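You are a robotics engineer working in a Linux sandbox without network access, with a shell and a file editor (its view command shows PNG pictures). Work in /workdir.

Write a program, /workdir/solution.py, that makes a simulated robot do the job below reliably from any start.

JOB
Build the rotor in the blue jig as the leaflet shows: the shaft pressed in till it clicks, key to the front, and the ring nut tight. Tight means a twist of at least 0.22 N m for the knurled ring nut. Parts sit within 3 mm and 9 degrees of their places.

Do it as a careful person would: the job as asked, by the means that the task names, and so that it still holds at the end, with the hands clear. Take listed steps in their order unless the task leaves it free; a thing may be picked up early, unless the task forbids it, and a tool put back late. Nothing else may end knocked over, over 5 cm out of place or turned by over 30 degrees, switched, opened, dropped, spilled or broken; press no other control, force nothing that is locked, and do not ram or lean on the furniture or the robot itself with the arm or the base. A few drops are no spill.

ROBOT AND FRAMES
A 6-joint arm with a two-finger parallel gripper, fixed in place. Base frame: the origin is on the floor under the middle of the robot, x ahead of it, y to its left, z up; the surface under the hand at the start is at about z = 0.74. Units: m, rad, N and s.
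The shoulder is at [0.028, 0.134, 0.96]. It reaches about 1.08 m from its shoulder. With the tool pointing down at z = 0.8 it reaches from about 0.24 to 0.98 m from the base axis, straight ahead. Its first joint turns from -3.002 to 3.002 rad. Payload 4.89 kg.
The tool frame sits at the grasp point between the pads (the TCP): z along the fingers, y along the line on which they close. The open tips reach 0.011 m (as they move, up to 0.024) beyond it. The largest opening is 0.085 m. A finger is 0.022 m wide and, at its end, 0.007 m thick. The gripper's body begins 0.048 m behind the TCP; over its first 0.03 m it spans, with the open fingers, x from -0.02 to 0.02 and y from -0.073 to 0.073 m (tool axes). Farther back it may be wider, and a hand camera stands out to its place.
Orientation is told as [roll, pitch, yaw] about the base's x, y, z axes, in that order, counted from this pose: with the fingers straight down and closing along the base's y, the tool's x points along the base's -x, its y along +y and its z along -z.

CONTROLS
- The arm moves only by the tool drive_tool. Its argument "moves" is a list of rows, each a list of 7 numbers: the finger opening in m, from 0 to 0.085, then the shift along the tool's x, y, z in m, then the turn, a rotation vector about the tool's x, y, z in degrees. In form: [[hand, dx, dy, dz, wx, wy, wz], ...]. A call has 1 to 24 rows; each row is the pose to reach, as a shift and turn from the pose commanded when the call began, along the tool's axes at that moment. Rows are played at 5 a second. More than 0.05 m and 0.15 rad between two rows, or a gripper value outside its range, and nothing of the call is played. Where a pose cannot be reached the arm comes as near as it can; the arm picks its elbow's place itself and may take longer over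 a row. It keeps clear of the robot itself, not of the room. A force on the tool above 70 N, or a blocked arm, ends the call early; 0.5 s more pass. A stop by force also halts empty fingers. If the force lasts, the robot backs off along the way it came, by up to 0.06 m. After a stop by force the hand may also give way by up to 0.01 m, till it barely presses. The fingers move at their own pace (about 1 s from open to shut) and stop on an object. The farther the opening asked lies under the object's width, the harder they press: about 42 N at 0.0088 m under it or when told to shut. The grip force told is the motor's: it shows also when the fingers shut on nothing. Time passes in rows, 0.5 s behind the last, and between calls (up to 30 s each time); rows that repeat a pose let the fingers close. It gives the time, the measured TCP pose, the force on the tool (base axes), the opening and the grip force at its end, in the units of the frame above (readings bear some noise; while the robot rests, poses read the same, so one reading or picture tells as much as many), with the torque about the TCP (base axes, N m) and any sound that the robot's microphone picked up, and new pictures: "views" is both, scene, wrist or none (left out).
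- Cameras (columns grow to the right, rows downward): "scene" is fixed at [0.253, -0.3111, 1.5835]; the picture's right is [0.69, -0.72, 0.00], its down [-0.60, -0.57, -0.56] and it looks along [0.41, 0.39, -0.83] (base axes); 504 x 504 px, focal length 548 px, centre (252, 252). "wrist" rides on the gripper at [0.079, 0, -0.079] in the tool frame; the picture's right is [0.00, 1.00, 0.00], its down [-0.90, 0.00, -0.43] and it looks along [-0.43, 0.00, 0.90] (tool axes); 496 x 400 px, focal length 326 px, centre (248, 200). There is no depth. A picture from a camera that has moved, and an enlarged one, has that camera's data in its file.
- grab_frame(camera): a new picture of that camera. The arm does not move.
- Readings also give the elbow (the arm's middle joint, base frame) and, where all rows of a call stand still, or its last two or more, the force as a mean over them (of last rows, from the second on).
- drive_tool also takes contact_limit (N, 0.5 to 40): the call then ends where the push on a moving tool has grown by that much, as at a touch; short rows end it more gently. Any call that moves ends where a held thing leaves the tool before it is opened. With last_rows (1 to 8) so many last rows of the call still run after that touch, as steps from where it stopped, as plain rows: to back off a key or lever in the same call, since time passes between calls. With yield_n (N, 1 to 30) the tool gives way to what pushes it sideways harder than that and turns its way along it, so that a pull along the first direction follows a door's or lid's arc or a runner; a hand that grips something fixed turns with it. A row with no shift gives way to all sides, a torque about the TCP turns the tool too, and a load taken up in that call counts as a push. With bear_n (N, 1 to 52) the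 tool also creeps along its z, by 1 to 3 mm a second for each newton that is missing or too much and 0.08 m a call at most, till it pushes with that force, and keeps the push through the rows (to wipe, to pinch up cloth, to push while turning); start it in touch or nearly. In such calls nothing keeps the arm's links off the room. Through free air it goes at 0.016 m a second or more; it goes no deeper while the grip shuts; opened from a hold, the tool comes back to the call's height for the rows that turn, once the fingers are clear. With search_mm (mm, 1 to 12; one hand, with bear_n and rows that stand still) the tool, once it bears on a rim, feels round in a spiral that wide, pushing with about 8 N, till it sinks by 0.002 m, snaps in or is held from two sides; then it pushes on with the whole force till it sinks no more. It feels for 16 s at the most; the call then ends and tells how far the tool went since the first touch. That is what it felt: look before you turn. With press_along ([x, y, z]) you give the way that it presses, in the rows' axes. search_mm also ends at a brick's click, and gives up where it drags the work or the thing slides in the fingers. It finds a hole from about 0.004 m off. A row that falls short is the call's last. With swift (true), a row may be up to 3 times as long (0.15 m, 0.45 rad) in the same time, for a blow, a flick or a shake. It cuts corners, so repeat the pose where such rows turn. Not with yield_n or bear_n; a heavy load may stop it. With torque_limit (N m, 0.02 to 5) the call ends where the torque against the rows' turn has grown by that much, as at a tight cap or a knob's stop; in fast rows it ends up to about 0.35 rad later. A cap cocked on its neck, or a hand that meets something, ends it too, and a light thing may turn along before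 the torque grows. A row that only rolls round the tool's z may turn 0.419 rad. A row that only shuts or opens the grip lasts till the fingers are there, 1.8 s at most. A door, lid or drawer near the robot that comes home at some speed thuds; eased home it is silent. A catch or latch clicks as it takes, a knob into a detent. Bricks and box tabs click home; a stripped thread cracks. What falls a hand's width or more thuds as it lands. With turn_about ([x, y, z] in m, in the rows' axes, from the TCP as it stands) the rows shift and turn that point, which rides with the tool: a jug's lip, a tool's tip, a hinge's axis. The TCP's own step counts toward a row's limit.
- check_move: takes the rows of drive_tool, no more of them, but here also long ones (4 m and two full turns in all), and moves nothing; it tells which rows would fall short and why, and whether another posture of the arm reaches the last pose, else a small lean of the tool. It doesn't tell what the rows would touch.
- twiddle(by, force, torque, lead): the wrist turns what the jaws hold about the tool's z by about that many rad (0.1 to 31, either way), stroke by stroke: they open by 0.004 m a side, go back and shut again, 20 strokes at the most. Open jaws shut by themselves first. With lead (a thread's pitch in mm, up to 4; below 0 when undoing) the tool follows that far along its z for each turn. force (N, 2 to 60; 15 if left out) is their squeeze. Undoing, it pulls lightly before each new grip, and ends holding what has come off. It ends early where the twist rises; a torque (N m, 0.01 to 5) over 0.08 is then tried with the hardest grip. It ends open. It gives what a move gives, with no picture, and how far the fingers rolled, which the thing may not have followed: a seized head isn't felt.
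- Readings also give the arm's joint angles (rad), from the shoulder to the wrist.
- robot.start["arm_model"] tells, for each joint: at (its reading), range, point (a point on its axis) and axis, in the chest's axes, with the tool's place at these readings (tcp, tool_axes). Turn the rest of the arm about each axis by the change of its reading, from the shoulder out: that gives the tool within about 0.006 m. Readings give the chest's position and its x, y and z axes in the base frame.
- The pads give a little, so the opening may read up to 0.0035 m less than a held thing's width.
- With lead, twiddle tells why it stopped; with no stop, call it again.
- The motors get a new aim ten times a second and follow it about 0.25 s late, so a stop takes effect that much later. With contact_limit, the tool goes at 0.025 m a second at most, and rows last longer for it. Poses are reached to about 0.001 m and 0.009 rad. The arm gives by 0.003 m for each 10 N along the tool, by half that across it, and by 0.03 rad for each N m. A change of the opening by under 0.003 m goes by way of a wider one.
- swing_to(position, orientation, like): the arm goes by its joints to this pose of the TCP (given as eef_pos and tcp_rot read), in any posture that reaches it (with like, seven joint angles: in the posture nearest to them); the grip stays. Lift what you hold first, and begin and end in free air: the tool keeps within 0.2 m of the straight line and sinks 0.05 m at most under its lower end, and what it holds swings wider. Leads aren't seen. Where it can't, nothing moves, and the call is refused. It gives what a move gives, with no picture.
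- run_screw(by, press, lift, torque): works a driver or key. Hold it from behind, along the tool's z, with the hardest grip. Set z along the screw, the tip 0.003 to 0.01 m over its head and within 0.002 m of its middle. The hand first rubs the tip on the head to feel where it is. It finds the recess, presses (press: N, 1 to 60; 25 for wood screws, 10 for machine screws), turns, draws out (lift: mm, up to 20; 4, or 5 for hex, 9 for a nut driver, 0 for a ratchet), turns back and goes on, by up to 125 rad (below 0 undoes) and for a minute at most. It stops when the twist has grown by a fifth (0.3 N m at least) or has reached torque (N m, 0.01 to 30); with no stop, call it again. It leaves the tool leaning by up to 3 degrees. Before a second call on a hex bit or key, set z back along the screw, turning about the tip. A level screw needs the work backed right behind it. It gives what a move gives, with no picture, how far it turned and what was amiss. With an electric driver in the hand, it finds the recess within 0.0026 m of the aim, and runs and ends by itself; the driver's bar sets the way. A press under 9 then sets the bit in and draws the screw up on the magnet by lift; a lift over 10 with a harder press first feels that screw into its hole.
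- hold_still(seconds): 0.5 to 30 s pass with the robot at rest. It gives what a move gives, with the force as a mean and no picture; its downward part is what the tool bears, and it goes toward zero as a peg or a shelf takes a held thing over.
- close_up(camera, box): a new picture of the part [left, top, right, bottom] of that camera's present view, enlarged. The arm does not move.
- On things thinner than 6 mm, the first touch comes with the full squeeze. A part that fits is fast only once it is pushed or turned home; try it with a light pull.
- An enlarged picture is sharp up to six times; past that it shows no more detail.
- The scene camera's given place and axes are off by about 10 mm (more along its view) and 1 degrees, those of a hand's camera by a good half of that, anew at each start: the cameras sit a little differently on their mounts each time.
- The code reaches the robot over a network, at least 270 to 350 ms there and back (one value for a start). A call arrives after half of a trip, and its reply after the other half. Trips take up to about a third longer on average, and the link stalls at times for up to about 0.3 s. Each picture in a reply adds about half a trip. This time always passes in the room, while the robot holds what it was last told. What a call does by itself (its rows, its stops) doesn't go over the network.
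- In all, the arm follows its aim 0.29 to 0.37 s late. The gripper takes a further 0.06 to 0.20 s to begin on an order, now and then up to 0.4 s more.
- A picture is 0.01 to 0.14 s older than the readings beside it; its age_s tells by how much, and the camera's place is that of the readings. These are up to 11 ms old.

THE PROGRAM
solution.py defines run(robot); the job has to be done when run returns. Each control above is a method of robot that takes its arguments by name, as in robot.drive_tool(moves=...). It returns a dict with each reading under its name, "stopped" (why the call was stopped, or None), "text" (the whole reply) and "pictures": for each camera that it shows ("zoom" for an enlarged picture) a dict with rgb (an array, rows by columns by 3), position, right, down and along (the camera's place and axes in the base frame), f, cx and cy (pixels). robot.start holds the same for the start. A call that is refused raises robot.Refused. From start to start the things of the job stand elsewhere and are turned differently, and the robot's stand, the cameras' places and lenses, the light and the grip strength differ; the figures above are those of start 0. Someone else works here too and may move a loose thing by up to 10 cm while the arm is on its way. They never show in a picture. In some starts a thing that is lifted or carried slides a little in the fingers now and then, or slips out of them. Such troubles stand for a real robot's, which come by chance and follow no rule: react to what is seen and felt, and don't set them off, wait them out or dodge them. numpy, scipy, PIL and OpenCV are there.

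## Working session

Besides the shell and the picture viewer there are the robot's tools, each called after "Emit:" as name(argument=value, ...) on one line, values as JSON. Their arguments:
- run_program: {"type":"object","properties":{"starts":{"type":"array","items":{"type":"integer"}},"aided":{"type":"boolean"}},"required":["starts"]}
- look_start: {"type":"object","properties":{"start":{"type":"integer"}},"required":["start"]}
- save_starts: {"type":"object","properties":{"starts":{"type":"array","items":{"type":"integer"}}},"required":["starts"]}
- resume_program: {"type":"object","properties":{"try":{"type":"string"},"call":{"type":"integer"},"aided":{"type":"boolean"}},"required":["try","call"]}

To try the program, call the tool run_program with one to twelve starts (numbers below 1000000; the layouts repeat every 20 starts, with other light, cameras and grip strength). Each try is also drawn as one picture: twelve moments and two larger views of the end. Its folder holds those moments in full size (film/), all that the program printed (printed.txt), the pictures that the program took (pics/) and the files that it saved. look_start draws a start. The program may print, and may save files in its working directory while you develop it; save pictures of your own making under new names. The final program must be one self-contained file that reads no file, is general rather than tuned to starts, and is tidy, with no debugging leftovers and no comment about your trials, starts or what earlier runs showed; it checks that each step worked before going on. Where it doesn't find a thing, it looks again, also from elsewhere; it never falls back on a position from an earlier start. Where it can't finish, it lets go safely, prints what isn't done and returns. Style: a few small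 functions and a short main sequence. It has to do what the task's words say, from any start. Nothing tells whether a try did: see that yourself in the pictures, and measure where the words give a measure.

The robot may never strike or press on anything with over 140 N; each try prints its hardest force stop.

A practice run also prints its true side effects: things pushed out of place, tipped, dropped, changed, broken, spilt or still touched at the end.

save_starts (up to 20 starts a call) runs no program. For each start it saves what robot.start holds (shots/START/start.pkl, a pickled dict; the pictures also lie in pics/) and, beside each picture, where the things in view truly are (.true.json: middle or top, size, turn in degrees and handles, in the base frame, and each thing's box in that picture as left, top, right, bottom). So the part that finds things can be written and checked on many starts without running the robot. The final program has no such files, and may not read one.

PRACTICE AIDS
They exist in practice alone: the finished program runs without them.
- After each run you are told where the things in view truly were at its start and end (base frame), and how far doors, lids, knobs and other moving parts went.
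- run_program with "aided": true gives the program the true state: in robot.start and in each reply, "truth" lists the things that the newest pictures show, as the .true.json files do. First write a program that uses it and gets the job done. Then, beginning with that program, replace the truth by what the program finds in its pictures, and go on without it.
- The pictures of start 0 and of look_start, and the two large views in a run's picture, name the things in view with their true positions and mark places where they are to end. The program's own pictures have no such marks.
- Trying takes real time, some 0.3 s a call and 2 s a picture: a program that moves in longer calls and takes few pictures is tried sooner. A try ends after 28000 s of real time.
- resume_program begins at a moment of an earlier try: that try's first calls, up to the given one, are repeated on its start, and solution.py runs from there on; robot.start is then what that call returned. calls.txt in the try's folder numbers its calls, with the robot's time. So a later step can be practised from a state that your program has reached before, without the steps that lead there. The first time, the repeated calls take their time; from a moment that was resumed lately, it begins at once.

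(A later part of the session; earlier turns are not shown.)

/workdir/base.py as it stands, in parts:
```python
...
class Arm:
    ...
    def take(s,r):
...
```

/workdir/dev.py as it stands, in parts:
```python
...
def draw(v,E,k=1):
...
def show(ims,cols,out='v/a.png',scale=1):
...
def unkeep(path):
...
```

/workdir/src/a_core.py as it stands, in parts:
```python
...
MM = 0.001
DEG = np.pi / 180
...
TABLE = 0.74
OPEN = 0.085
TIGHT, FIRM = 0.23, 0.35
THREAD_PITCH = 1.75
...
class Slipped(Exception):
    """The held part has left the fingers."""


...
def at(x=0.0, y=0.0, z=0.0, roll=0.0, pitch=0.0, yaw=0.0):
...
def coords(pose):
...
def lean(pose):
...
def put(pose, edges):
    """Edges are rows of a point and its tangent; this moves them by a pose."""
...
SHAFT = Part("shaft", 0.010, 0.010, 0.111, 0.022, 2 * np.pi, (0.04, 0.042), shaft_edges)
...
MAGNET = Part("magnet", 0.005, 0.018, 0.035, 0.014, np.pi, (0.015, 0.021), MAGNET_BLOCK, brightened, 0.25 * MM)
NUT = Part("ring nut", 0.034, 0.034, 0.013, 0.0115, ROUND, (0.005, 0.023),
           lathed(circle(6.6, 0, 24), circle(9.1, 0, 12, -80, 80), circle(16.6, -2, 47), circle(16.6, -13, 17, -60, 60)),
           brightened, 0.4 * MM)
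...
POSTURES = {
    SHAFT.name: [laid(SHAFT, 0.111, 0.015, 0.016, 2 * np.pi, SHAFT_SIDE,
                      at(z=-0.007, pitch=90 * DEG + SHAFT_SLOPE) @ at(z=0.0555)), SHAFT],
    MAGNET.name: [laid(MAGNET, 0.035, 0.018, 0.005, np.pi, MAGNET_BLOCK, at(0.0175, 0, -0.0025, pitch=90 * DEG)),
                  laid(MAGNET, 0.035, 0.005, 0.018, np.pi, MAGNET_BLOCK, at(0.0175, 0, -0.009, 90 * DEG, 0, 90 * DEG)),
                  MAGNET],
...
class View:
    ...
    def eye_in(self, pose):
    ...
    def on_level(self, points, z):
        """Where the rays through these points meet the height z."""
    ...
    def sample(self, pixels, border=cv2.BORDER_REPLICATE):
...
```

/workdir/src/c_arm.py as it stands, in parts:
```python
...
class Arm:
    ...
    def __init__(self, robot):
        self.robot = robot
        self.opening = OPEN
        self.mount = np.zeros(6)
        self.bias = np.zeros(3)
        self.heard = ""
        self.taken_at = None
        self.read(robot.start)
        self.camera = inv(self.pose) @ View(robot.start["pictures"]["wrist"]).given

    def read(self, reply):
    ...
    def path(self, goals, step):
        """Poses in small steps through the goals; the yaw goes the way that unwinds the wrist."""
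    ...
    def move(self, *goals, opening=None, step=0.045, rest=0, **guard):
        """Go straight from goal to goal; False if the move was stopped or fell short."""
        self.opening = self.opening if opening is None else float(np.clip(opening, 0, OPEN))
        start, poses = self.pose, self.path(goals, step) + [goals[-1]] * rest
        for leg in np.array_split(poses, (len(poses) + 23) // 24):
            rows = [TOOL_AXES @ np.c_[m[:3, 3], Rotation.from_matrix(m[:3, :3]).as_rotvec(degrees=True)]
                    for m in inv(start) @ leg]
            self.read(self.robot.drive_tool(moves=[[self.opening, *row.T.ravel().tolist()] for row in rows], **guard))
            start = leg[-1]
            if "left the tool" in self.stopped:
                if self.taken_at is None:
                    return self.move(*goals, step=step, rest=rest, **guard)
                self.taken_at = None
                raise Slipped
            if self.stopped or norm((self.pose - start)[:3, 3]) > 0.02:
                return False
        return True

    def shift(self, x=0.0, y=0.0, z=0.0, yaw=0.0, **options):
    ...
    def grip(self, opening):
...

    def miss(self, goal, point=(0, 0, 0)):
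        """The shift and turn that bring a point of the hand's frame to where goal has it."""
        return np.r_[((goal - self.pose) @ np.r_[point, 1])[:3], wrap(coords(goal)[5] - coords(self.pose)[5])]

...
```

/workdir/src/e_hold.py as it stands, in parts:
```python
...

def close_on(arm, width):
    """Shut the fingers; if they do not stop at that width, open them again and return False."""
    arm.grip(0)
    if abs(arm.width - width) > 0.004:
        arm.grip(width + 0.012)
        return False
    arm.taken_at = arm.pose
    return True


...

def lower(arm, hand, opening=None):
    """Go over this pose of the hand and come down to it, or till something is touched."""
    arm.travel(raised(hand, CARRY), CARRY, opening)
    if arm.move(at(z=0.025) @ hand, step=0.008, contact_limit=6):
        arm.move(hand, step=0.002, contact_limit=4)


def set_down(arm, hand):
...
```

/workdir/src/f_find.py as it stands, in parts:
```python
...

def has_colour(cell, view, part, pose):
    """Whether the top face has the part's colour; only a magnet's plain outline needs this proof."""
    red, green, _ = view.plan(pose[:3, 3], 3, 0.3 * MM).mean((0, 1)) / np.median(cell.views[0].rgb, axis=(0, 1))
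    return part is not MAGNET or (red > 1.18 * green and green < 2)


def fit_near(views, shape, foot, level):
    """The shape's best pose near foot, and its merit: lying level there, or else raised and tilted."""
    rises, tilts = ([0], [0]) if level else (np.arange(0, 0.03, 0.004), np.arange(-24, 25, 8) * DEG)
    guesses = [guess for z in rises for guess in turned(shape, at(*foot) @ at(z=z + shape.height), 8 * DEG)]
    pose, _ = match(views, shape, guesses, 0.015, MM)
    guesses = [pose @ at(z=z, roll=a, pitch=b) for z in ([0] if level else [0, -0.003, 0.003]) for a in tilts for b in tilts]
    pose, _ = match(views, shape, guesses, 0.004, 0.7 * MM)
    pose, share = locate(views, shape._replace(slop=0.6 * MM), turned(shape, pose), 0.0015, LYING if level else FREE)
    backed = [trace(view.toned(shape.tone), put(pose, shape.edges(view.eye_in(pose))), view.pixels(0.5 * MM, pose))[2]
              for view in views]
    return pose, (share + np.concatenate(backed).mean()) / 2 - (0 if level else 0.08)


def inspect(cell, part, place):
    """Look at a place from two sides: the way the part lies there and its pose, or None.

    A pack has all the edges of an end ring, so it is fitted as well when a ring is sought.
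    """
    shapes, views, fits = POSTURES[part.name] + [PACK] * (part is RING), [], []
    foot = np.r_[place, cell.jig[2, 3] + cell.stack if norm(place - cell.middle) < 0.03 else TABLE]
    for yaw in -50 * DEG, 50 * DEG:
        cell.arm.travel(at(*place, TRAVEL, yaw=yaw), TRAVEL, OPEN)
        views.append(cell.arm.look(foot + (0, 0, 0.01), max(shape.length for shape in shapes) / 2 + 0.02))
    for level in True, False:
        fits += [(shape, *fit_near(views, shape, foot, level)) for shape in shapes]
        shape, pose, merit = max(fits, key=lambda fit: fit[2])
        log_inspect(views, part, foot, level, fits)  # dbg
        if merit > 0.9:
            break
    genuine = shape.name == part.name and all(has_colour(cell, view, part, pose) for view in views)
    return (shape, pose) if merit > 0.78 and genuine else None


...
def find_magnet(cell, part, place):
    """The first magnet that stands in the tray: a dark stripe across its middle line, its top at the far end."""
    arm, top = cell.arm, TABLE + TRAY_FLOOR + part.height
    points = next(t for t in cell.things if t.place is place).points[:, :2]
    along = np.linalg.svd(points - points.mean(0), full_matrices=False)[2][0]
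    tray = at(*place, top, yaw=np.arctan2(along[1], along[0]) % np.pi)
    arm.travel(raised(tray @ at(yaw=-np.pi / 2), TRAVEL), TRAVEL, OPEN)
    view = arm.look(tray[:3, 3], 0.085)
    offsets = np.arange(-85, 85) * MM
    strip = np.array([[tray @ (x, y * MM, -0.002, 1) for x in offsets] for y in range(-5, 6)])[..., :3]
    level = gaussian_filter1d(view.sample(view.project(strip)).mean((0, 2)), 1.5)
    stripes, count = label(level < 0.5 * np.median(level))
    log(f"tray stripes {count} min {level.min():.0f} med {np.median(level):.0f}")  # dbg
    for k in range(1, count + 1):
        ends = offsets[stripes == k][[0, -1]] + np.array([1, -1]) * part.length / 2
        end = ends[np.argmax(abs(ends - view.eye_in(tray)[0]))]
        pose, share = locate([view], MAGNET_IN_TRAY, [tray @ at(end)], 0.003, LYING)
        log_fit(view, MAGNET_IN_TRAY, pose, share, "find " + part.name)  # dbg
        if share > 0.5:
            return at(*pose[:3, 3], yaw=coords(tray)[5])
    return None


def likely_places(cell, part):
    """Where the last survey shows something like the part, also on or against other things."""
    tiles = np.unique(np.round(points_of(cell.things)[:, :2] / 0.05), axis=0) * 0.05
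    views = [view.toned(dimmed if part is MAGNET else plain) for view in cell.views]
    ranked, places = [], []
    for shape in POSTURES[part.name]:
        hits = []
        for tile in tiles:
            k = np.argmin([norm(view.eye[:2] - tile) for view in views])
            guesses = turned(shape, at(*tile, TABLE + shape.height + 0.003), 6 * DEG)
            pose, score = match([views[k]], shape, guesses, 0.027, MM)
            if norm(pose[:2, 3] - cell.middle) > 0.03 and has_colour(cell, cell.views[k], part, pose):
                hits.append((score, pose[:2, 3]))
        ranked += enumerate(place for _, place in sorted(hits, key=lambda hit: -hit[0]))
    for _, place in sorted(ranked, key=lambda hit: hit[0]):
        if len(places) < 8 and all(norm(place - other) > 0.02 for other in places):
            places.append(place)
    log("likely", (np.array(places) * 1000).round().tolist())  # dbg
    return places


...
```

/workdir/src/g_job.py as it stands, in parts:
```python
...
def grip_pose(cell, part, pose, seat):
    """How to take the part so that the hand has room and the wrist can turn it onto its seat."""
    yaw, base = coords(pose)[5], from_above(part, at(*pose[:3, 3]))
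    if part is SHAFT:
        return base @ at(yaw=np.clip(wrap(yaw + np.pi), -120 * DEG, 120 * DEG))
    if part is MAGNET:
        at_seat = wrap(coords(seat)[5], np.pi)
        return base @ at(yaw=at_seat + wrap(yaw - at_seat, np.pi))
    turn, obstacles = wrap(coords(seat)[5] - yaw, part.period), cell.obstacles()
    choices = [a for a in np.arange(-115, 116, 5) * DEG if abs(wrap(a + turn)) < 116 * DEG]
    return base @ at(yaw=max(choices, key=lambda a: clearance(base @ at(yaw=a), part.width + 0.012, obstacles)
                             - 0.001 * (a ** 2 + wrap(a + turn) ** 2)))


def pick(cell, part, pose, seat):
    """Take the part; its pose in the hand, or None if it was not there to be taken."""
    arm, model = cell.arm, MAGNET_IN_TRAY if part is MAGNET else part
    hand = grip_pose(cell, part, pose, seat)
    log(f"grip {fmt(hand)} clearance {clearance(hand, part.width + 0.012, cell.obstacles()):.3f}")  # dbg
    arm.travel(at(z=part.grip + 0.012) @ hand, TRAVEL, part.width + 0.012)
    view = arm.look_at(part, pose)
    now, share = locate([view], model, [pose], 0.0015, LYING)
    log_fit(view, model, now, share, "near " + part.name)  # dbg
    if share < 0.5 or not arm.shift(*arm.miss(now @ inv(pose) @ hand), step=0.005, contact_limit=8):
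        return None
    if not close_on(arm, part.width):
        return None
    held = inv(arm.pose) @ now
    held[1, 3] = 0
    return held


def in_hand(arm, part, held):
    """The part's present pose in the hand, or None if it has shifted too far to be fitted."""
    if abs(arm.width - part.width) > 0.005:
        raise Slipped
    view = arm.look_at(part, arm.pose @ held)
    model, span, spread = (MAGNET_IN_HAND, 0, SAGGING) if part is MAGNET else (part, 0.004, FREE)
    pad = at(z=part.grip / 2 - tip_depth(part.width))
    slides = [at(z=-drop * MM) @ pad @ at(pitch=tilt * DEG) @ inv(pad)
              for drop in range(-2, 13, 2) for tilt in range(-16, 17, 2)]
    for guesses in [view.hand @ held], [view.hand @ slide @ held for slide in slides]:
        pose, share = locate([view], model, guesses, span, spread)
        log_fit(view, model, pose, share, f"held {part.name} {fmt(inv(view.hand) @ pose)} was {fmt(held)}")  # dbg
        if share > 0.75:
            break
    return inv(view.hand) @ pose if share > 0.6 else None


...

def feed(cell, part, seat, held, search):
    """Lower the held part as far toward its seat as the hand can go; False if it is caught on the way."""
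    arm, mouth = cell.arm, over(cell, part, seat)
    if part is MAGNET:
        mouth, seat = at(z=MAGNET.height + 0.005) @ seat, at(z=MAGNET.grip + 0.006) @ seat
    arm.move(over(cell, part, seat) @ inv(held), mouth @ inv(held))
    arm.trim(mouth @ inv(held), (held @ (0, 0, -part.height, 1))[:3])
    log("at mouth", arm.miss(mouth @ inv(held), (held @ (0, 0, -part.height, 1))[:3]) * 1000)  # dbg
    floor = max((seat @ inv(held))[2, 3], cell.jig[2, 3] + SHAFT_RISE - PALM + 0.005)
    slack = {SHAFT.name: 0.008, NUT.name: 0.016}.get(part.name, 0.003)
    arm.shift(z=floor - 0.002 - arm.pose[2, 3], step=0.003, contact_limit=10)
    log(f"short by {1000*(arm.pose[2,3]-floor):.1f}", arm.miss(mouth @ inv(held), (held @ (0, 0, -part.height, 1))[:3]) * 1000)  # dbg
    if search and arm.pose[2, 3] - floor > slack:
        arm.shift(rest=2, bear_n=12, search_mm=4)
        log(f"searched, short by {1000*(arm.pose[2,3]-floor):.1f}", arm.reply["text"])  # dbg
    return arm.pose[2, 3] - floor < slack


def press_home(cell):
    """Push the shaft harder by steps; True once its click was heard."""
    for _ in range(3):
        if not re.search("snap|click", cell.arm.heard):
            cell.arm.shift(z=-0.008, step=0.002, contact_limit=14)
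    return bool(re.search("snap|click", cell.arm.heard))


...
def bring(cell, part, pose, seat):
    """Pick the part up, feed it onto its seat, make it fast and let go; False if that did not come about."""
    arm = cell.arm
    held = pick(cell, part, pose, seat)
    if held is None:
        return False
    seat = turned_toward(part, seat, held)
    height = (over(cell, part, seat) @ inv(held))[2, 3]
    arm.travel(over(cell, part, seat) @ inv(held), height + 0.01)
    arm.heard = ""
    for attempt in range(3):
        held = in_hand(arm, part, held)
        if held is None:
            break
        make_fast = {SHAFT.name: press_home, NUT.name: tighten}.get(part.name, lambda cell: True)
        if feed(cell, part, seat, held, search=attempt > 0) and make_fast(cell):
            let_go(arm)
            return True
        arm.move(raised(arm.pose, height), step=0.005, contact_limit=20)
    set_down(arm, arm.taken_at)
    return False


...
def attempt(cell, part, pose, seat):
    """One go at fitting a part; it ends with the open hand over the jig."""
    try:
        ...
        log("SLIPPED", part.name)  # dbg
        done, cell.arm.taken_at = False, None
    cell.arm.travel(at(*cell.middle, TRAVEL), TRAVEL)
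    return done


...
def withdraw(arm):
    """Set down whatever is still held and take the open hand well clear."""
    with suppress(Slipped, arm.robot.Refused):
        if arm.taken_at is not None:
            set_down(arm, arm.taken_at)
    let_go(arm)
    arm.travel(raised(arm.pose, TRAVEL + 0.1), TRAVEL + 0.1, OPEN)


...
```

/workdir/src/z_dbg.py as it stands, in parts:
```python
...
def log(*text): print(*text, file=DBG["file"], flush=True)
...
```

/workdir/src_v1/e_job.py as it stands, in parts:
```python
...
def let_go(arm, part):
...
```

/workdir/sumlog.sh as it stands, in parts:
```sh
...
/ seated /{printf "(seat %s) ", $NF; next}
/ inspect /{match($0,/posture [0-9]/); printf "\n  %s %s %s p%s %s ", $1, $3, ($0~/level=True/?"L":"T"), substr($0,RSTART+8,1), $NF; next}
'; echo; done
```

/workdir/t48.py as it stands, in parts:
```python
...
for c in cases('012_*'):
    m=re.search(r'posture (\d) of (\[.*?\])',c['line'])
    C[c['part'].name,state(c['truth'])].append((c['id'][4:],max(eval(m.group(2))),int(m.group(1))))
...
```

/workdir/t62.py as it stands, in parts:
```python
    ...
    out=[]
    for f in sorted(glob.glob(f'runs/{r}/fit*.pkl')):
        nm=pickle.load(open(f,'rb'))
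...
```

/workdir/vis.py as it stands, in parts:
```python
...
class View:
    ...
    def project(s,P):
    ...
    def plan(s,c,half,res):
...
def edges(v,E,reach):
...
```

View /workdir/v/a.png

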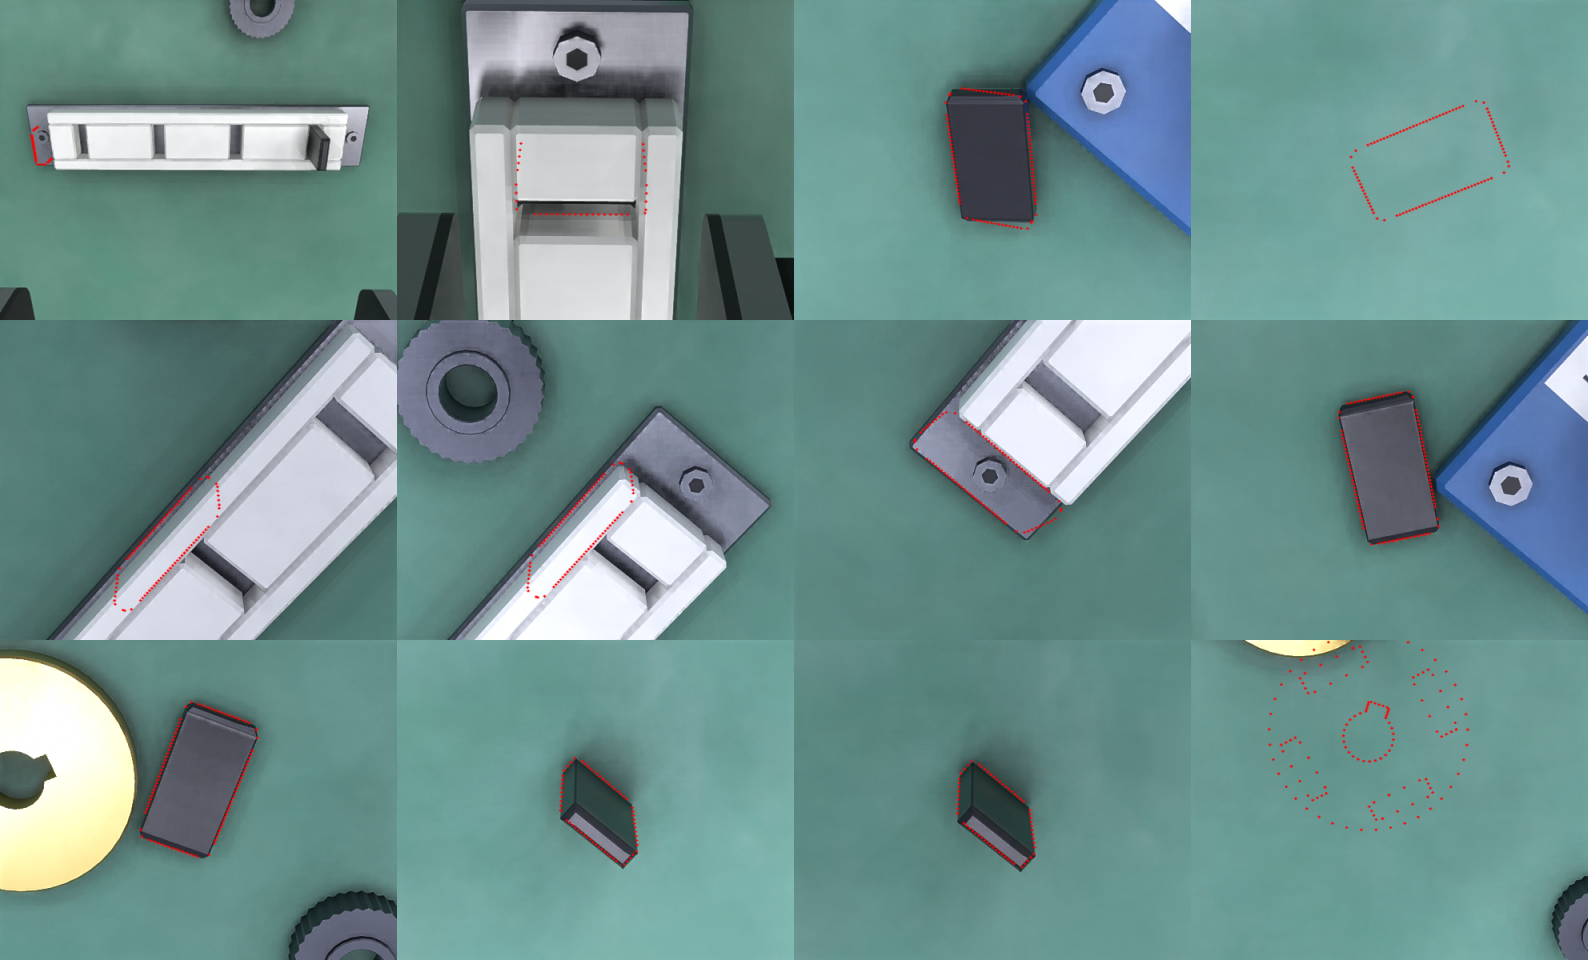

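```bash
cd /workdir && cat > t64.py <<'E'
from dev import *
import os
items=[]
for r in sorted(os.listdir('runs')):
    for f in sorted(glob.glob(f'runs/{r}/fit*.pkl')):
        d=pickle.load(open(f,'rb'))
        if d['name'].startswith('inspect magnet') and d['share']>0.68:
            n=int(f[-7:-4]); 
            level='level=True' in d['name']
            side=f'runs/{r}/side{n if level else n-1:03d}.pkl'
            if not os.path.exists(side): continue
            if level and os.path.exists(f'runs/{r}/fit{n+1:03d}.pkl') and pickle.load(open(f'runs/{r}/fit{n+1:03d}.pkl','rb'))['name'].startswith('inspect magnet level=False'): continue
            k=int(re.search(r'posture (\d)',d['name']).group(1))
            items.append((r,n,f,side,k))
pickle.dump(items,open('v/mag_items.pkl','wb'))
print(len(items))
ims=[]
for i,(r,n,f,side,k) in enumerate(items):
    d=unkeep(f); v2=unkeep(side)['view']; shape=POSTURES['magnet'][k]; pose=d['pose']
    txt=[]
    for v in d['view'],v2:
        g=np.array([[pose@(x*shape.length,y*shape.width,0,1) for x in np.linspace(-.22,.22,9)] for y in np.linspace(-.22,.22,9)])[...,:3]
        face=v.sample(v.project(g)).reshape(-1,3)
        px=v.rgb[::4,::4].reshape(-1,3); m=(px[:,1]>1.13*px[:,0])&(px[:,1]>0.95*px[:,2])
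        table=np.median(px[m],axis=0) if m.sum()>100 else np.ones(3)*np.nan
        c=np.median(face,axis=0)
        txt.append(f"g{c[1]:.0f} r/g{c[0]/c[1]:.2f} b/g{c[2]/c[1]:.2f} rel{c[1]/table[1]:.2f} sd{np.ptp(np.log(face[:,1]+10)):.2f}")
    print(i,r,n,k,round(float(d['share']),2),txt)
    im=cv2.resize(draw(d['view'],d['edges']),None,fx=.4,fy=.4,interpolation=cv2.INTER_AREA); cv2.putText(im,str(i),(3,16),0,.55,(255,255,0),2); ims.append(im)
show(ims,8)
E
python3 t64.py
```

```text
69
0 012_start11 35 0 1.0 ['g65 r/g1.05 b/g1.07 rel0.53 sd0.07', 'g77 r/g1.06 b/g1.07 rel0.52 sd0.11']
1 012_start11 36 0 0.98 ['g144 r/g1.05 b/g1.03 rel0.91 sd0.07', 'g136 r/g1.06 b/g1.02 rel0.89 sd0.08']
2 012_start11 37 2 1.0 ['g126 r/g1.05 b/g1.03 rel0.84 sd0.70', 'g127 r/g1.07 b/g1.03 rel0.85 sd0.49']
3 012_start11 39 0 0.88 ['g105 r/g1.05 b/g1.04 rel0.77 sd0.15', 'g89 r/g1.07 b/g1.04 rel0.71 sd0.07']
4 012_start11 40 0 0.84 ['g108 r/g1.06 b/g1.04 rel0.77 sd0.15', 'g95 r/g1.07 b/g1.04 rel0.66 sd0.08']
5 012_start12 16 2 0.87 ['g62 r/g1.01 b/g1.03 rel0.57 sd0.26', 'g78 r/g1.03 b/g1.01 rel0.66 sd0.47']
6 012_start12 18 2 0.81 ['g116 r/g1.02 b/g0.99 rel0.93 sd0.43', 'g73 r/g1.02 b/g1.00 rel0.62 sd0.23']
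7 012_start12 22 1 0.98 ['g47 r/g1.01 b/g1.05 rel0.46 sd0.11', 'g55 r/g1.01 b/g1.03 rel0.54 sd0.16']
8 012_start12 23 0 0.97 ['g51 r/g1.01 b/g1.05 rel0.48 sd0.11', 'g56 r/g1.01 b/g1.02 rel0.54 sd0.14']
9 012_start12 25 0 0.85 ['g110 r/g1.02 b/g0.99 rel0.92 sd0.05', 'g80 r/g1.02 b/g1.00 rel0.65 sd0.07']
10 012_start12 26 0 0.83 ['g117 r/g1.02 b/g0.99 rel0.90 sd0.20', 'g82 r/g1.02 b/g1.00 rel0.63 sd0.03']
11 012_start12 27 2 0.96 ['g120 r/g1.02 b/g0.99 rel0.92 sd0.99', 'g73 r/g1.03 b/g1.01 rel0.62 sd0.49']
12 012_start12 29 0 0.87 ['g114 r/g1.02 b/g0.99 rel0.90 sd0.07', 'g92 r/g1.03 b/g1.00 rel0.72 sd0.12']
13 012_start12 31 0 0.8 ['g126 r/g1.02 b/g0.99 rel0.95 sd0.05', 'g79 r/g1.02 b/g1.00 rel0.65 sd0.06']
14 012_start12 32 0 0.89 ['g111 r/g1.02 b/g0.99 rel0.95 sd0.05', 'g81 r/g1.03 b/g1.00 rel0.66 sd0.07']
15 012_start12 33 2 0.94 ['g113 r/g1.02 b/g0.99 rel0.92 sd0.36', 'g77 r/g1.02 b/g1.00 rel0.62 sd0.22']
16 012_start13 46 0 0.78 ['g103 r/g0.97 b/g1.04 rel0.85 sd0.10', 'g92 r/g0.98 b/g1.04 rel0.71 sd0.11']
17 012_start13 47 0 0.9 ['g126 r/g0.97 b/g1.03 rel0.93 sd0.05', 'g87 r/g0.98 b/g1.04 rel0.70 sd0.16']
18 012_start13 48 0 0.83 ['g116 r/g0.97 b/g1.03 rel0.93 sd0.06', 'g92 r/g0.98 b/g1.04 rel0.71 sd0.17']
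19 012_start13 50 0 0.76 ['g130 r/g0.97 b/g1.03 rel0.93 sd0.07', 'g88 r/g0.97 b/g1.03 rel0.70 sd0.17']
20 012_start13 54 1 0.73 ['g72 r/g0.65 b/g0.96 rel0.72 sd0.21', 'g83 r/g0.66 b/g1.05 rel0.69 sd0.21']
21 012_start13 64 1 0.89 ['g229 r/g0.97 b/g1.01 rel1.92 sd0.08', 'g215 r/g0.97 b/g1.00 rel1.99 sd0.03']
22 012_start13 66 1 0.79 ['g87 r/g0.69 b/g0.98 rel0.73 sd0.21', 'g80 r/g0.64 b/g1.19 rel0.68 sd0.19']
23 012_start13 70 2 0.77 ['g50 r/g0.96 b/g1.08 rel0.50 sd0.24', 'g70 r/g0.97 b/g1.05 rel0.65 sd0.26']
24 012_start13 71 2 0.83 ['g114 r/g0.98 b/g1.03 rel0.88 sd0.34', 'g76 r/g0.98 b/g1.04 rel0.65 sd0.67']
25 012_start13 73 0 0.88 ['g103 r/g0.97 b/g1.03 rel0.80 sd0.15', 'g82 r/g0.97 b/g1.05 rel0.62 sd0.09']
26 012_start13 77 1 0.88 ['g86 r/g0.70 b/g0.97 rel0.74 sd0.22', 'g87 r/g0.69 b/g0.99 rel0.71 sd0.23']
27 012_start13 81 2 0.69 ['g66 r/g0.96 b/g1.07 rel0.58 sd0.32', 'g70 r/g0.97 b/g1.05 rel0.64 sd0.46']
28 012_start13 85 1 0.76 ['g218 r/g0.97 b/g1.01 rel1.94 sd0.06', 'g220 r/g0.97 b/g1.00 rel2.00 sd0.04']
29 012_start13 88 2 0.92 ['g88 r/g0.97 b/g1.04 rel0.74 sd0.44', 'g64 r/g0.97 b/g1.06 rel0.55 sd0.56']
30 012_start13 90 0 0.84 ['g100 r/g0.97 b/g1.04 rel0.79 sd0.13', 'g72 r/g0.98 b/g1.05 rel0.58 sd0.11']
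31 012_start13 91 0 1.0 ['g116 r/g0.97 b/g1.03 rel0.91 sd0.05', 'g104 r/g0.97 b/g1.03 rel0.83 sd0.09']
32 012_start13 92 2 0.75 ['g98 r/g0.97 b/g1.04 rel0.87 sd0.35', 'g94 r/g0.97 b/g1.03 rel0.78 sd0.65']
33 012_start14 14 1 0.85 ['g224 r/g0.97 b/g1.03 rel1.87 sd0.06', 'g232 r/g0.97 b/g1.03 rel1.86 sd0.04']
34 012_start14 16 2 0.73 ['g75 r/g0.96 b/g1.09 rel0.58 sd0.20', 'g78 r/g0.96 b/g1.07 rel0.62 sd0.31']
35 012_start14 17 2 0.84 ['g118 r/g0.97 b/g1.06 rel0.86 sd0.47', 'g82 r/g0.97 b/g1.06 rel0.65 sd0.29']
36 012_start14 20 1 0.75 ['g229 r/g0.97 b/g1.03 rel1.88 sd0.17', 'g243 r/g0.97 b/g1.03 rel1.88 sd0.29']
37 012_start14 21 1 0.96 ['g73 r/g0.96 b/g1.09 rel0.59 sd0.10', 'g91 r/g0.97 b/g1.06 rel0.72 sd0.07']
38 012_start14 22 1 0.97 ['g125 r/g0.97 b/g1.06 rel0.92 sd0.05', 'g102 r/g0.97 b/g1.06 rel0.70 sd0.10']
39 012_start14 23 2 0.93 ['g123 r/g0.97 b/g1.06 rel0.87 sd0.48', 'g86 r/g0.97 b/g1.07 rel0.63 sd0.32']
40 012_start14 26 1 0.72 ['g236 r/g0.97 b/g1.03 rel1.92 sd0.26', 'g221 r/g0.97 b/g1.03 rel1.90 sd0.26']
41 012_start14 28 1 0.9 ['g89 r/g0.69 b/g0.99 rel0.71 sd0.19', 'g101 r/g0.69 b/g0.99 rel0.74 sd0.21']
42 012_start14 30 2 0.79 ['g122 r/g0.97 b/g1.06 rel0.88 sd0.35', 'g89 r/g0.97 b/g1.06 rel0.64 sd0.63']
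43 012_start9 16 2 0.85 ['g62 r/g0.94 b/g1.12 rel0.48 sd0.57', 'g71 r/g0.96 b/g1.11 rel0.58 sd0.39']
44 012_start9 17 2 1.0 ['g118 r/g0.96 b/g1.07 rel0.81 sd0.93', 'g84 r/g0.96 b/g1.09 rel0.56 sd0.32']
45 012_start9 19 0 0.77 ['g134 r/g0.96 b/g1.07 rel0.87 sd0.04', 'g99 r/g0.97 b/g1.09 rel0.64 sd0.14']
46 012_start9 20 0 0.94 ['g128 r/g0.96 b/g1.07 rel0.85 sd0.06', 'g92 r/g0.96 b/g1.08 rel0.58 sd0.15']
47 012_start9 21 2 1.0 ['g137 r/g0.96 b/g1.07 rel0.82 sd0.61', 'g81 r/g0.97 b/g1.09 rel0.56 sd0.22']
48 012_start9 25 1 0.95 ['g110 r/g0.95 b/g1.08 rel0.79 sd0.10', 'g114 r/g0.97 b/g1.07 rel0.90 sd0.05']
49 012_start9 26 1 1.0 ['g130 r/g0.96 b/g1.07 rel0.83 sd0.06', 'g86 r/g0.96 b/g1.09 rel0.59 sd0.14']
50 012_start9 27 2 0.98 ['g115 r/g0.96 b/g1.08 rel0.80 sd0.83', 'g85 r/g0.96 b/g1.10 rel0.55 sd0.45']
51 021_start25 40 0 0.92 ['g97 r/g1.03 b/g1.04 rel0.73 sd0.13', 'g86 r/g1.03 b/g1.05 rel0.66 sd0.13']
52 021_start25 41 0 1.0 ['g136 r/g1.03 b/g1.03 rel0.93 sd0.05', 'g102 r/g1.04 b/g1.04 rel0.73 sd0.09']
53 021_start25 46 2 0.88 ['g116 r/g1.04 b/g1.04 rel0.86 sd0.32', 'g94 r/g1.04 b/g1.05 rel0.67 sd0.29']
54 021_start29 41 0 0.77 ['g232 r/g1.00 b/g1.00 rel1.95 sd0.03', 'g228 r/g1.00 b/g1.00 rel1.98 sd1.03']
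55 021_start29 43 1 0.73 ['g179 r/g0.99 b/g1.02 rel1.66 sd0.24', 'g191 r/g1.00 b/g1.01 rel1.57 sd0.20']
56 021_start29 49 2 0.89 ['g66 r/g1.00 b/g1.06 rel0.56 sd0.32', 'g69 r/g0.99 b/g1.05 rel0.59 sd0.46']
57 021_start29 51 2 0.84 ['g109 r/g1.00 b/g1.03 rel0.85 sd0.52', 'g94 r/g1.00 b/g1.03 rel0.76 sd0.64']
58 022_start45 49 0 0.84 ['g57 r/g0.97 b/g1.19 rel0.37 sd0.06', 'g88 r/g0.98 b/g1.12 rel0.64 sd0.23']
59 022_start45 53 1 0.79 ['g220 r/g0.99 b/g1.06 rel1.91 sd0.05', 'g216 r/g0.98 b/g1.06 rel1.97 sd0.02']
60 022_start45 59 1 0.69 ['g225 r/g0.98 b/g1.06 rel1.99 sd0.54', 'g203 r/g0.99 b/g1.07 rel2.01 sd0.16']
61 022_start45 61 1 0.88 ['g252 r/g0.99 b/g1.01 rel1.91 sd0.04', 'g227 r/g0.99 b/g1.06 rel1.97 sd0.03']
62 022_start45 69 0 0.82 ['g128 r/g0.96 b/g1.16 rel0.98 sd1.01', 'g196 r/g0.98 b/g1.12 rel1.45 sd1.21']
63 022_start45 72 0 1.0 ['g91 r/g0.98 b/g1.12 rel0.65 sd0.12', 'g111 r/g1.00 b/g1.11 rel0.72 sd0.16']
64 022_start45 75 0 0.88 ['g88 r/g0.98 b/g1.12 rel0.62 sd0.16', 'g110 r/g1.00 b/g1.10 rel0.77 sd0.16']
65 022_start45 76 0 1.0 ['g131 r/g0.99 b/g1.10 rel0.91 sd0.09', 'g137 r/g1.00 b/g1.10 rel0.84 sd0.06']
66 022_start45 78 2 0.92 ['g136 r/g0.99 b/g1.11 rel0.84 sd0.92', 'g114 r/g0.99 b/g1.10 rel0.76 sd0.98']
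67 022_start45 80 2 0.92 ['g115 r/g0.99 b/g1.11 rel0.84 sd0.93', 'g121 r/g1.00 b/g1.11 rel0.77 sd0.97']
68 022_start45 82 2 0.86 ['g132 r/g0.99 b/g1.11 rel0.85 sd0.43', 'g121 r/g1.00 b/g1.10 rel0.77 sd0.36']
```

```bash
cd /workdir && cat > t65.py <<'E'
from dev import *
import os
items=pickle.load(open('v/mag_items.pkl','rb'))
out=[]
for i,(r,n,f,side,k) in enumerate(items):
    d=unkeep(f); v2=unkeep(side)['view']; shape=POSTURES['magnet'][k]; pose=d['pose']
    t=[]
    for view in d['view'],v2:
        grid = np.mgrid[-0.2:0.2:7j, -0.2:0.2:7j].T * (shape.length, shape.width)
        face = view.sample(view.project(grid @ pose[:3, :2].T + pose[:3, 3]))
        t.append(face[...,1].max()/np.median(view.rgb[...,1]))
    out.append((round(float(max(t)),2),i))
print(sorted(out))
mags=[];pock=[]
for r in sorted(os.listdir('runs')):
    for f in sorted(glob.glob(f'runs/{r}/fit*.pkl')):
        if r[:3] not in ('013','021','022'): continue
        d=pickle.load(open(f,'rb'))
        if not d['name'].startswith('find magnet'): continue
        d=unkeep(f); view=d['view']; pose=d['pose']
        c=view.on_level(view.eye+view.axes@np.r_[(np.array([247.5,199.5])-view.centre)/view.f,1],0.779)
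        tray=at(*c,0.779,yaw=coords(pose)[5]%np.pi)
        offsets = np.arange(-80, 81) * MM
        strip = np.array([[tray @ (x, y * MM, -0.002, 1) for x in offsets] for y in range(-5, 6)])[..., :3]
        s=view.sample(view.project(strip)).mean(2)
        res=[]
        for level in s.mean(0), np.percentile(s,75,axis=0):
            level = gaussian_filter1d(level, 1.5); level/=np.median(level)
            res.append([round(float(level[abs(offsets-x*MM)<9*MM].min()),2) for x in (-66,-22.5,22.5,66)])
        mags.append(res)
mags=np.array(mags)
for k in 0,1:
    v=np.sort(mags[:,k].ravel()); print(np.histogram(v,np.arange(0,1.05,.05))[0])
E
python3 t65.py
```

```text
[(0.57, 0), (0.57, 43), (0.59, 8), (0.6, 7), (0.65, 27), (0.66, 23), (0.66, 34), (0.73, 58), (0.74, 5), (0.75, 37), (0.79, 29), (0.79, 63), (0.8, 51), (0.82, 22), (0.82, 26), (0.83, 30), (0.83, 64), (0.85, 25), (0.85, 49), (0.86, 4), (0.86, 20), (0.86, 41), (0.86, 44), (0.87, 3), (0.87, 16), (0.87, 46), (0.87, 47), (0.87, 50), (0.87, 66), (0.87, 67), (0.89, 32), (0.89, 53), (0.89, 57), (0.9, 2), (0.9, 39), (0.9, 45), (0.91, 24), (0.91, 35), (0.91, 42), (0.91, 48), (0.92, 68), (0.94, 12), (0.94, 19), (0.95, 1), (0.95, 9), (0.95, 15), (0.95, 17), (0.95, 31), (0.95, 65), (0.96, 6), (0.96, 11), (0.96, 18), (0.96, 38), (0.96, 52), (0.97, 10), (0.98, 13), (0.99, 14), (1.02, 56), (1.63, 62), (1.82, 36), (1.84, 33), (1.85, 40), (1.85, 59), (1.86, 28), (1.88, 21), (1.95, 61), (1.99, 54), (2.02, 60), (2.2, 55)]
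[  0   0   0   0   0  78 181  19   0   0   0   0   2  39  39  52  45   9   0   0]
[  0   0   0   0   0 116 151  11   0   0   0   0   0   0   0   0   2   6  23  71]
```

```bash
cd /workdir && cat > t66.py <<'E'
from dev import *
items=pickle.load(open('v/mag_items.pkl','rb'))
ims=[]
for i in 68,57,53,13,64,45:
    r,n,f,side,k=items[i]
    d=unkeep(f); v2=unkeep(side)['view']; shape=POSTURES['magnet'][k]; pose=d['pose']
    for v in d['view'],v2:
        E=put(pose,shape.edges(v.eye_in(pose))); im=draw(v,E,2); c=(v.project(E[:,:3]).mean(0)*2).astype(int)
        im=np.pad(im,((200,200),(200,200),(0,0))); ims.append(im[c[1]:c[1]+400,c[0]:c[0]+400])
show(ims,4)
E
python3 t66.py
```

```text
(no output)
```

View /workdir/v/a.png

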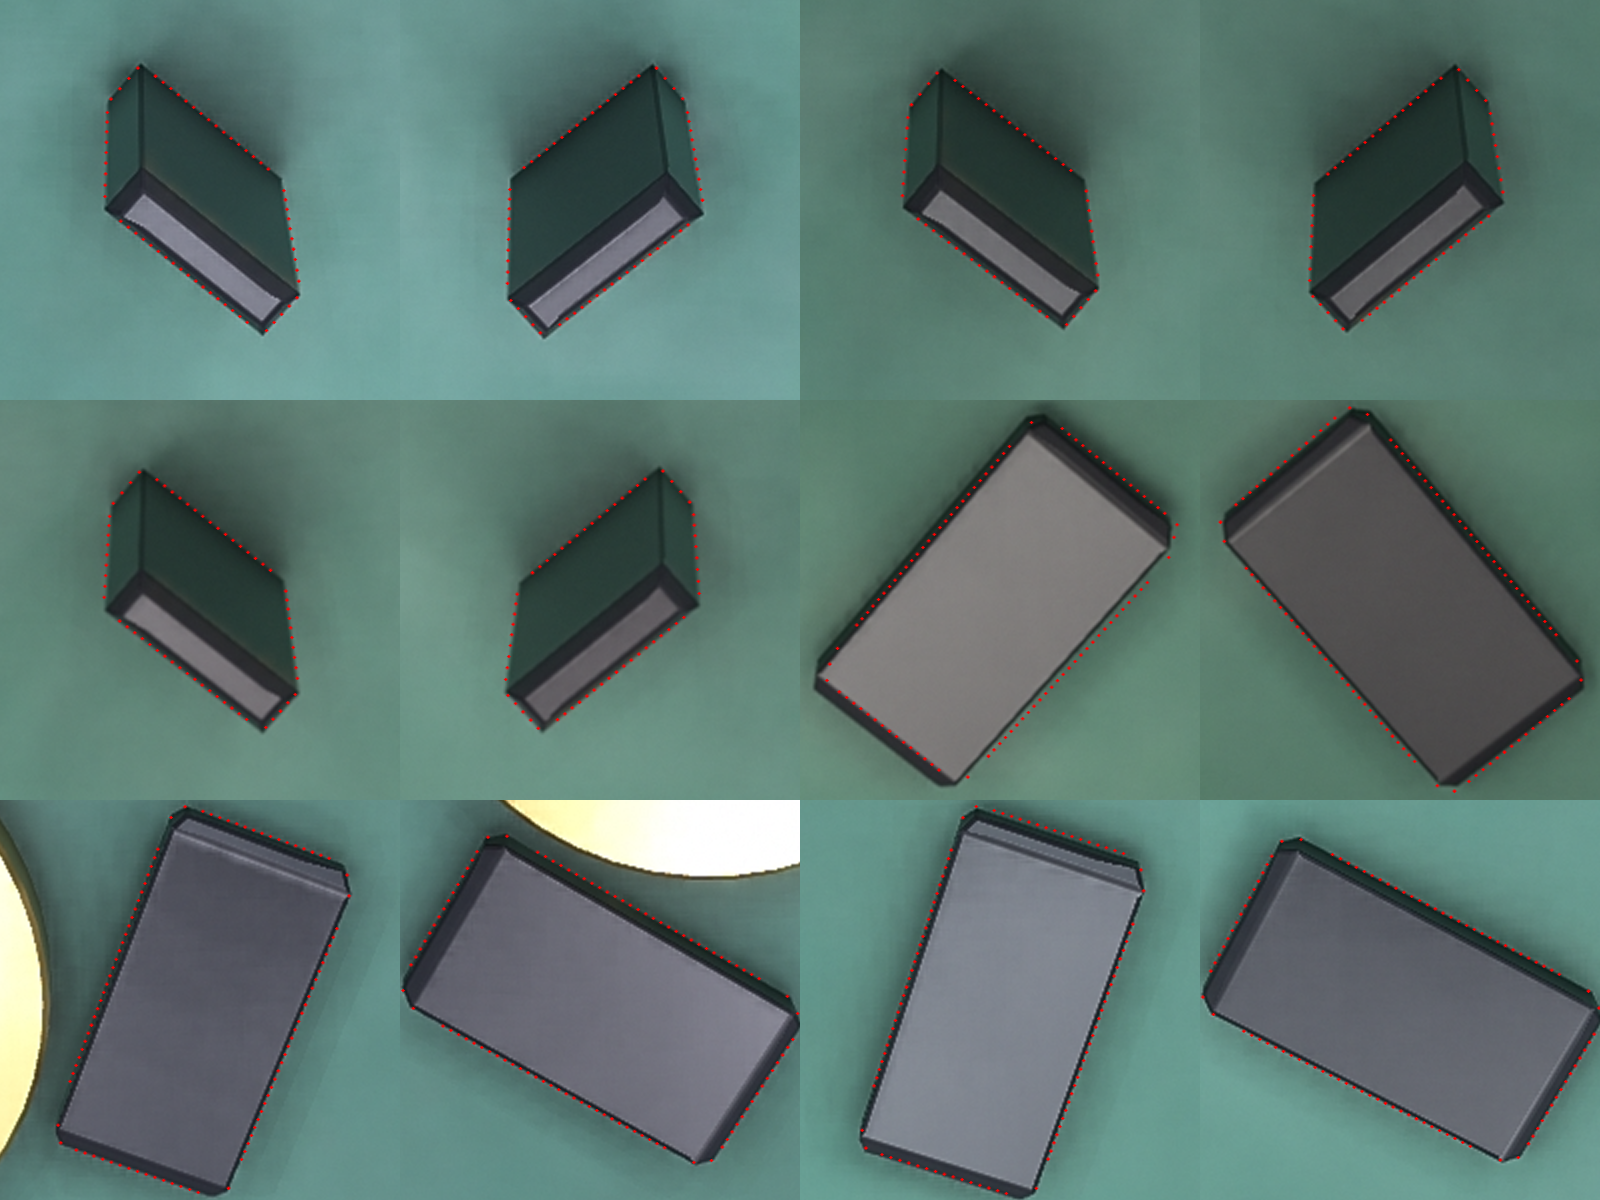

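```bash
cd /workdir && python3 - <<'E'
p='src/f_find.py'; s=open(p).read()
s=s.replace('''def has_colour(cell, view, part, pose):
    """Whether the top face has the part's colour; only a magnet's plain outline needs this proof."""
    red, green, _ = view.plan(pose[:3, 3], 3, 0.3 * MM).mean((0, 1)) / np.median(cell.views[0].rgb, axis=(0, 1))
    return part is not MAGNET or (red > 1.18 * green and green < 2)
''','''def has_colour(cell, view, shape, pose):
    """Whether the top face has the part's colour; only a magnet's plain outline needs this proof."""
    grid = np.mgrid[-0.2:0.2:7j, -0.2:0.2:7j].T * (shape.length, shape.width)
    face = view.sample(view.project(grid @ pose[:3, :2].T + pose[:3, 3]))
    red, green, _ = np.median(face, axis=(0, 1)) / np.median(cell.views[0].rgb, axis=(0, 1))
    dark_grey = red > 1.18 * green and face[..., 1].max() < 1.3 * np.median(view.rgb[..., 1])
    return shape.name != MAGNET.name or dark_grey
''')
s=s.replace('''    return pose, (share + np.concatenate(backed).mean()) / 2 - (0 if level else 0.08)
''','''    merit = (share + np.concatenate(backed).mean()) / 2
    aloft = lean(pose) > 2 * DEG or pose[2, 3] - foot[2] - shape.height > 0.003
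    return pose, merit if level else (merit - 0.08) * aloft
''')
s=s.replace("all(has_colour(cell, view, part, pose) for view in views)","all(has_colour(cell, view, shape, pose) for view in views)")
s=s.replace("has_colour(cell, cell.views[k], part, pose)","has_colour(cell, cell.views[k], shape, pose)")
s=s.replace('''    offsets = np.arange(-85, 85) * MM
''','''    offsets = np.arange(-80, 81) * MM
''')
s=s.replace('''    level = gaussian_filter1d(view.sample(view.project(strip)).mean((0, 2)), 1.5)
    stripes, count = label(level < 0.5 * np.median(level))
''','''    level = gaussian_filter1d(np.percentile(view.sample(view.project(strip)).mean(2), 75, axis=0), 1.5)
    stripes, count = label(level < 0.55 * np.median(level))
''')
s=s.replace('''    for k in range(1, count + 1):
        ends''','''    for k in np.setdiff1d(np.arange(1, count + 1), stripes[[0, -1]]):
        ends''')
open(p,'w').write(s)

p='src/g_job.py'; s=open(p).read()
s=s.replace('''    slack = {SHAFT.name: 0.008, NUT.name: 0.016}.get(part.name, 0.003)
    arm.shift(z=floor - 0.002 - arm.pose[2, 3], step=0.003, contact_limit=10)
''','''    slack = {SHAFT.name: 0.008, NUT.name: 0.016}.get(part.name, 0.003)
    arm.heard = ""
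    arm.shift(z=floor - 0.002 - arm.pose[2, 3], step=0.003, contact_limit=10)
''')
s=s.replace('''    if search and arm.pose[2, 3] - floor > slack:
''','''    if search and arm.pose[2, 3] - floor > slack and not clicked(arm, part):
''')
s=s.replace('''    return arm.pose[2, 3] - floor < slack
''','''    return arm.pose[2, 3] - floor < slack or clicked(arm, part)
''')
s=s.replace('''def feed(cell, part''','''def clicked(arm, part=SHAFT):
    return part is SHAFT and bool(re.search("snap|click", arm.heard))


def feed(cell, part''')
s=s.replace('''        if not re.search("snap|click", cell.arm.heard):
''','''        if not clicked(cell.arm):
''')
s=s.replace('''    return bool(re.search("snap|click", cell.arm.heard))
''','''    return clicked(cell.arm)
''')
s=s.replace('''    arm.heard = ""
    for attempt in range(3):''','''    for attempt in range(3):''')
s=s.replace('''        done, cell.arm.taken_at = False, None
''','''        done = False
        let_go(cell.arm, part.width)
''')
open(p,'w').write(s)
E
grep -n "let_go" src/*.py
```

```text
src/e_hold.py:32:def let_go(arm):
src/e_hold.py:46:    let_go(arm)
src/g_job.py:100:    let_go(arm)
src/g_job.py:138:            let_go(arm)
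src/g_job.py:154:        let_go(cell.arm, part.width)
src/g_job.py:241:    let_go(arm)
```

```bash
cd /workdir && python3 - <<'E'
import re
p='src/c_arm.py'; s=open(p).read()
s=s.replace('''        self.taken_at = None
        self.read(robot.start)''','''        self.taken_at, self.taken_width = None, OPEN
        self.read(robot.start)''')
s=s.replace('''            if "left the tool" in self.stopped:
                if self.taken_at is None:
                    return self.move(*goals, step=step, rest=rest, **guard)
                self.taken_at = None
                raise Slipped
''','''            dropped = "left the tool" in self.stopped
            if self.taken_at is not None and (dropped or abs(self.width - self.taken_width) > 0.006):
                self.let_go()
                raise Slipped
            if dropped:
                return self.move(*goals, step=step, rest=rest, **guard)
''')
s=s.replace('''    def miss(self''','''    def take(self, width):
        """Shut the fingers; if they do not stop at that width, open them again and return False."""
        self.taken_width = width
        self.grip(0)
        if abs(self.width - width) > 0.004:
            self.let_go()
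            return False
        self.taken_at = self.pose
        return True

    def let_go(self):
        self.taken_at = None
        self.grip(self.taken_width + PLAY)

    def miss(self''')
open(p,'w').write(s)

p='src/a_core.py'; s=open(p).read()
s=s.replace("OPEN = 0.085\n","OPEN, PLAY = 0.085, 0.012\n")
s=s.replace('''    """The held part has left the fingers."""''','''    """The held part has left the fingers, which are open again."""''')
open(p,'w').write(s)

p='src/e_hold.py'; s=open(p).read()
a=s.index("def close_on"); b=s.index("def lower")
s=s[:a]+s[b:]
s=s.replace("let_go(arm)","arm.let_go()").replace("close_on(arm, width)","arm.take(width)").replace("width + 0.012","width + PLAY")
open(p,'w').write(s)

p='src/g_job.py'; s=open(p).read()
s=s.replace('''        done = False
        let_go(cell.arm, part.width)
''','''        done = False
''')
s=s.replace('''    if abs(arm.width - part.width) > 0.005:
        raise Slipped
''','')
s=s.replace('''    with suppress(Slipped, arm.robot.Refused):
        if arm.taken_at is not None:
            set_down(arm, arm.taken_at)
    let_go(arm)
''','''    with suppress(Slipped, arm.robot.Refused):
        if arm.taken_at is not None:
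            set_down(arm, arm.taken_at)
    arm.taken_at = None
    arm.grip(arm.width + PLAY)
''')
s=s.replace("let_go(arm)","arm.let_go()").replace("close_on(arm, part.width)","arm.take(part.width)").replace("width + 0.012","width + PLAY")
s=s.replace("        arm.opening, arm.taken_at = NUT.width + PLAY, None\n","        arm.let_go()\n")
open(p,'w').write(s)
E
grep -n "0.012\|let_go\|close_on" src/*.py harness/*.py | cut -c1-170; cat harness/inject.py harness/recover.py
```

```text
src/a_core.py:24:OPEN, PLAY = 0.085, 0.012
src/b_survey.py:6:HEIGHTS = {"jig": 0.012, "tray": 0.04, "stand": 0.026, RING.name: 0.008, PACK.name: 0.018,
src/c_arm.py:56:                self.let_go()
src/c_arm.py:75:            self.let_go()
src/c_arm.py:80:    def let_go(self):
src/e_hold.py:31:    arm.let_go()
src/f_find.py:70:        if level and shape is part and gaps(pose[:2, 3], cell.obstacles()) > part.width / 2 + 0.012:
src/f_find.py:93:        view = cell.arm.look_at(part, guess, 0.012)
src/g_job.py:24:    arm.travel(at(z=part.grip + 0.012) @ hand, TRAVEL, part.width + PLAY)
src/g_job.py:98:    arm.let_go()
src/g_job.py:111:        arm.let_go()
src/g_job.py:136:            arm.let_go()
src/g_job.py:159:    view = cell.arm.look_at(part, at(z=0.01) @ seat, 0.012)
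harness/collect.py:36:        cell.things = [t for t in cell.things if all(norm(t.place - n[:2]) > 0.012 or t.kind in ("jig", "tray", "stand") for n in new)]
harness/inject.py:16:                r[0] = self.width + 0.012
harness/nut2.py:14:        go(0.05, 0); go(0.05, 0, 1, -0.012); go(0.021, 0); go(0.021, 0, 10, 0.012, contact_limit=5)
harness/nut3.py:26:        top = at(z=0.012) @ low @ at(yaw=100 * DEG)
harness/nut3.py:27:        arm.move(at(z=0.012) @ low, top, rest=1)
harness/nut3.py:30:        go(0.021, 0, 10, 0.012, "touch", contact_limit=5)


import random
class Dropper:
    """Practice only: opens the fingers in mid-carry."""
    def __init__(self, robot):
        self.robot, self.armed, self.rng = robot, False, random.Random(int(abs(float(np.sum(robot.start["pictures"]["wrist"]["rgb"], dtype=np.int64)))))
    def __getattr__(self, name):
        return getattr(self.robot, name)
    def drive_tool(self, moves, **kw):
        if self.armed and len(moves) > 5 and moves[0][0] == 0 and "contact_limit" not in kw and moves[1][3] < -0.01:
            self.armed = False
            k = self.rng.randint(2, len(moves) - 1)
            rows = [list(r) for r in moves[:k + 4]]
            for r in rows[k:]:
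                r[0] = self.width + 0.012
            reply = dict(self.robot.drive_tool(moves=rows))
            reply["stopped"] = "the held thing left the tool (INJECTED at row %d of %d)" % (k, len(moves))
            return reply
        reply = self.robot.drive_tool(moves=moves, **kw)
        self.width = reply["grip_width"]
        return reply


def run(robot):
    robot = Dropper(robot)
    cell = Cell(robot)
    arm = cell.arm
    calibrate(cell)
    J = cell.jig
    seats = {SHAFT.name: J @ at(z=SHAFT_RISE), MAGNET.name: J @ at(z=0.049) @ SLOTS[0]}
    plan = robot.rng.choice([[SHAFT, MAGNET], [MAGNET, NUT], [NUT, RING], [PACK, SHAFT], [MAGNET, BEARING]])
    for part in plan:
        seat = seats.get(part.name, J @ at(z=0.02))
        try:
            pose = find(cell, part)
        except Unfinished:
            print("NOT FOUND", part.name); continue
        others = [p for p in cell.places(part.name) if norm(p - pose[:2, 3]) > 0.02]
        for k in range(3):
            try:
                held = pick(cell, part, pose, seat)
                if held is None:
                    print("PICK FAILED", part.name)
                else:
                    robot.armed = True
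                    goal = over(cell, part, turned_toward(part, seat, held)) @ inv(held) @ at(0.03, 0.06)
                    arm.travel(goal, goal[2, 3] + 0.01)
            except Slipped:
                pass
            robot.armed, arm.taken_at = False, None
            t0 = arm.reply["t"]
            pose = None
            for again in range(2):
                cell.survey()
                state = {t["name"] + str(t["centre"]): (np.round(np.array(t["centre"]) - np.r_[cell.middle, TABLE], 3).tolist(), t["tilt"]) for v in cell.views for t in v.truth if part.name.split()[-1] in t["name"] and (part is not RING or "end" in t["name"]) and not (part is MAGNET and t["centre"][2] == 0.761 and t["tilt"] == 0)}
                log("DROP", part.name, list(state.values()))
                try:
                    for place in cell.places("stand") if part is SHAFT else []:
                        pose = find_shaft(cell, part, place)
                    for place in likely_places(cell, part) if pose is None else []:
                        if all(norm(place - p) > 0.02 for p in others) and (pose := find_loose(cell, part, place)) is not None:
                            break
                    break
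                except Slipped:
                    log("SLIPPED"); arm.taken_at = None
            log("RESULT", part.name, None if pose is None else fmt(pose))
            print(part.name, list(state.values()), "->", None if pose is None else "ok", round(arm.reply["t"] - t0))
            if pose is None:
                break
    withdraw(arm)
```

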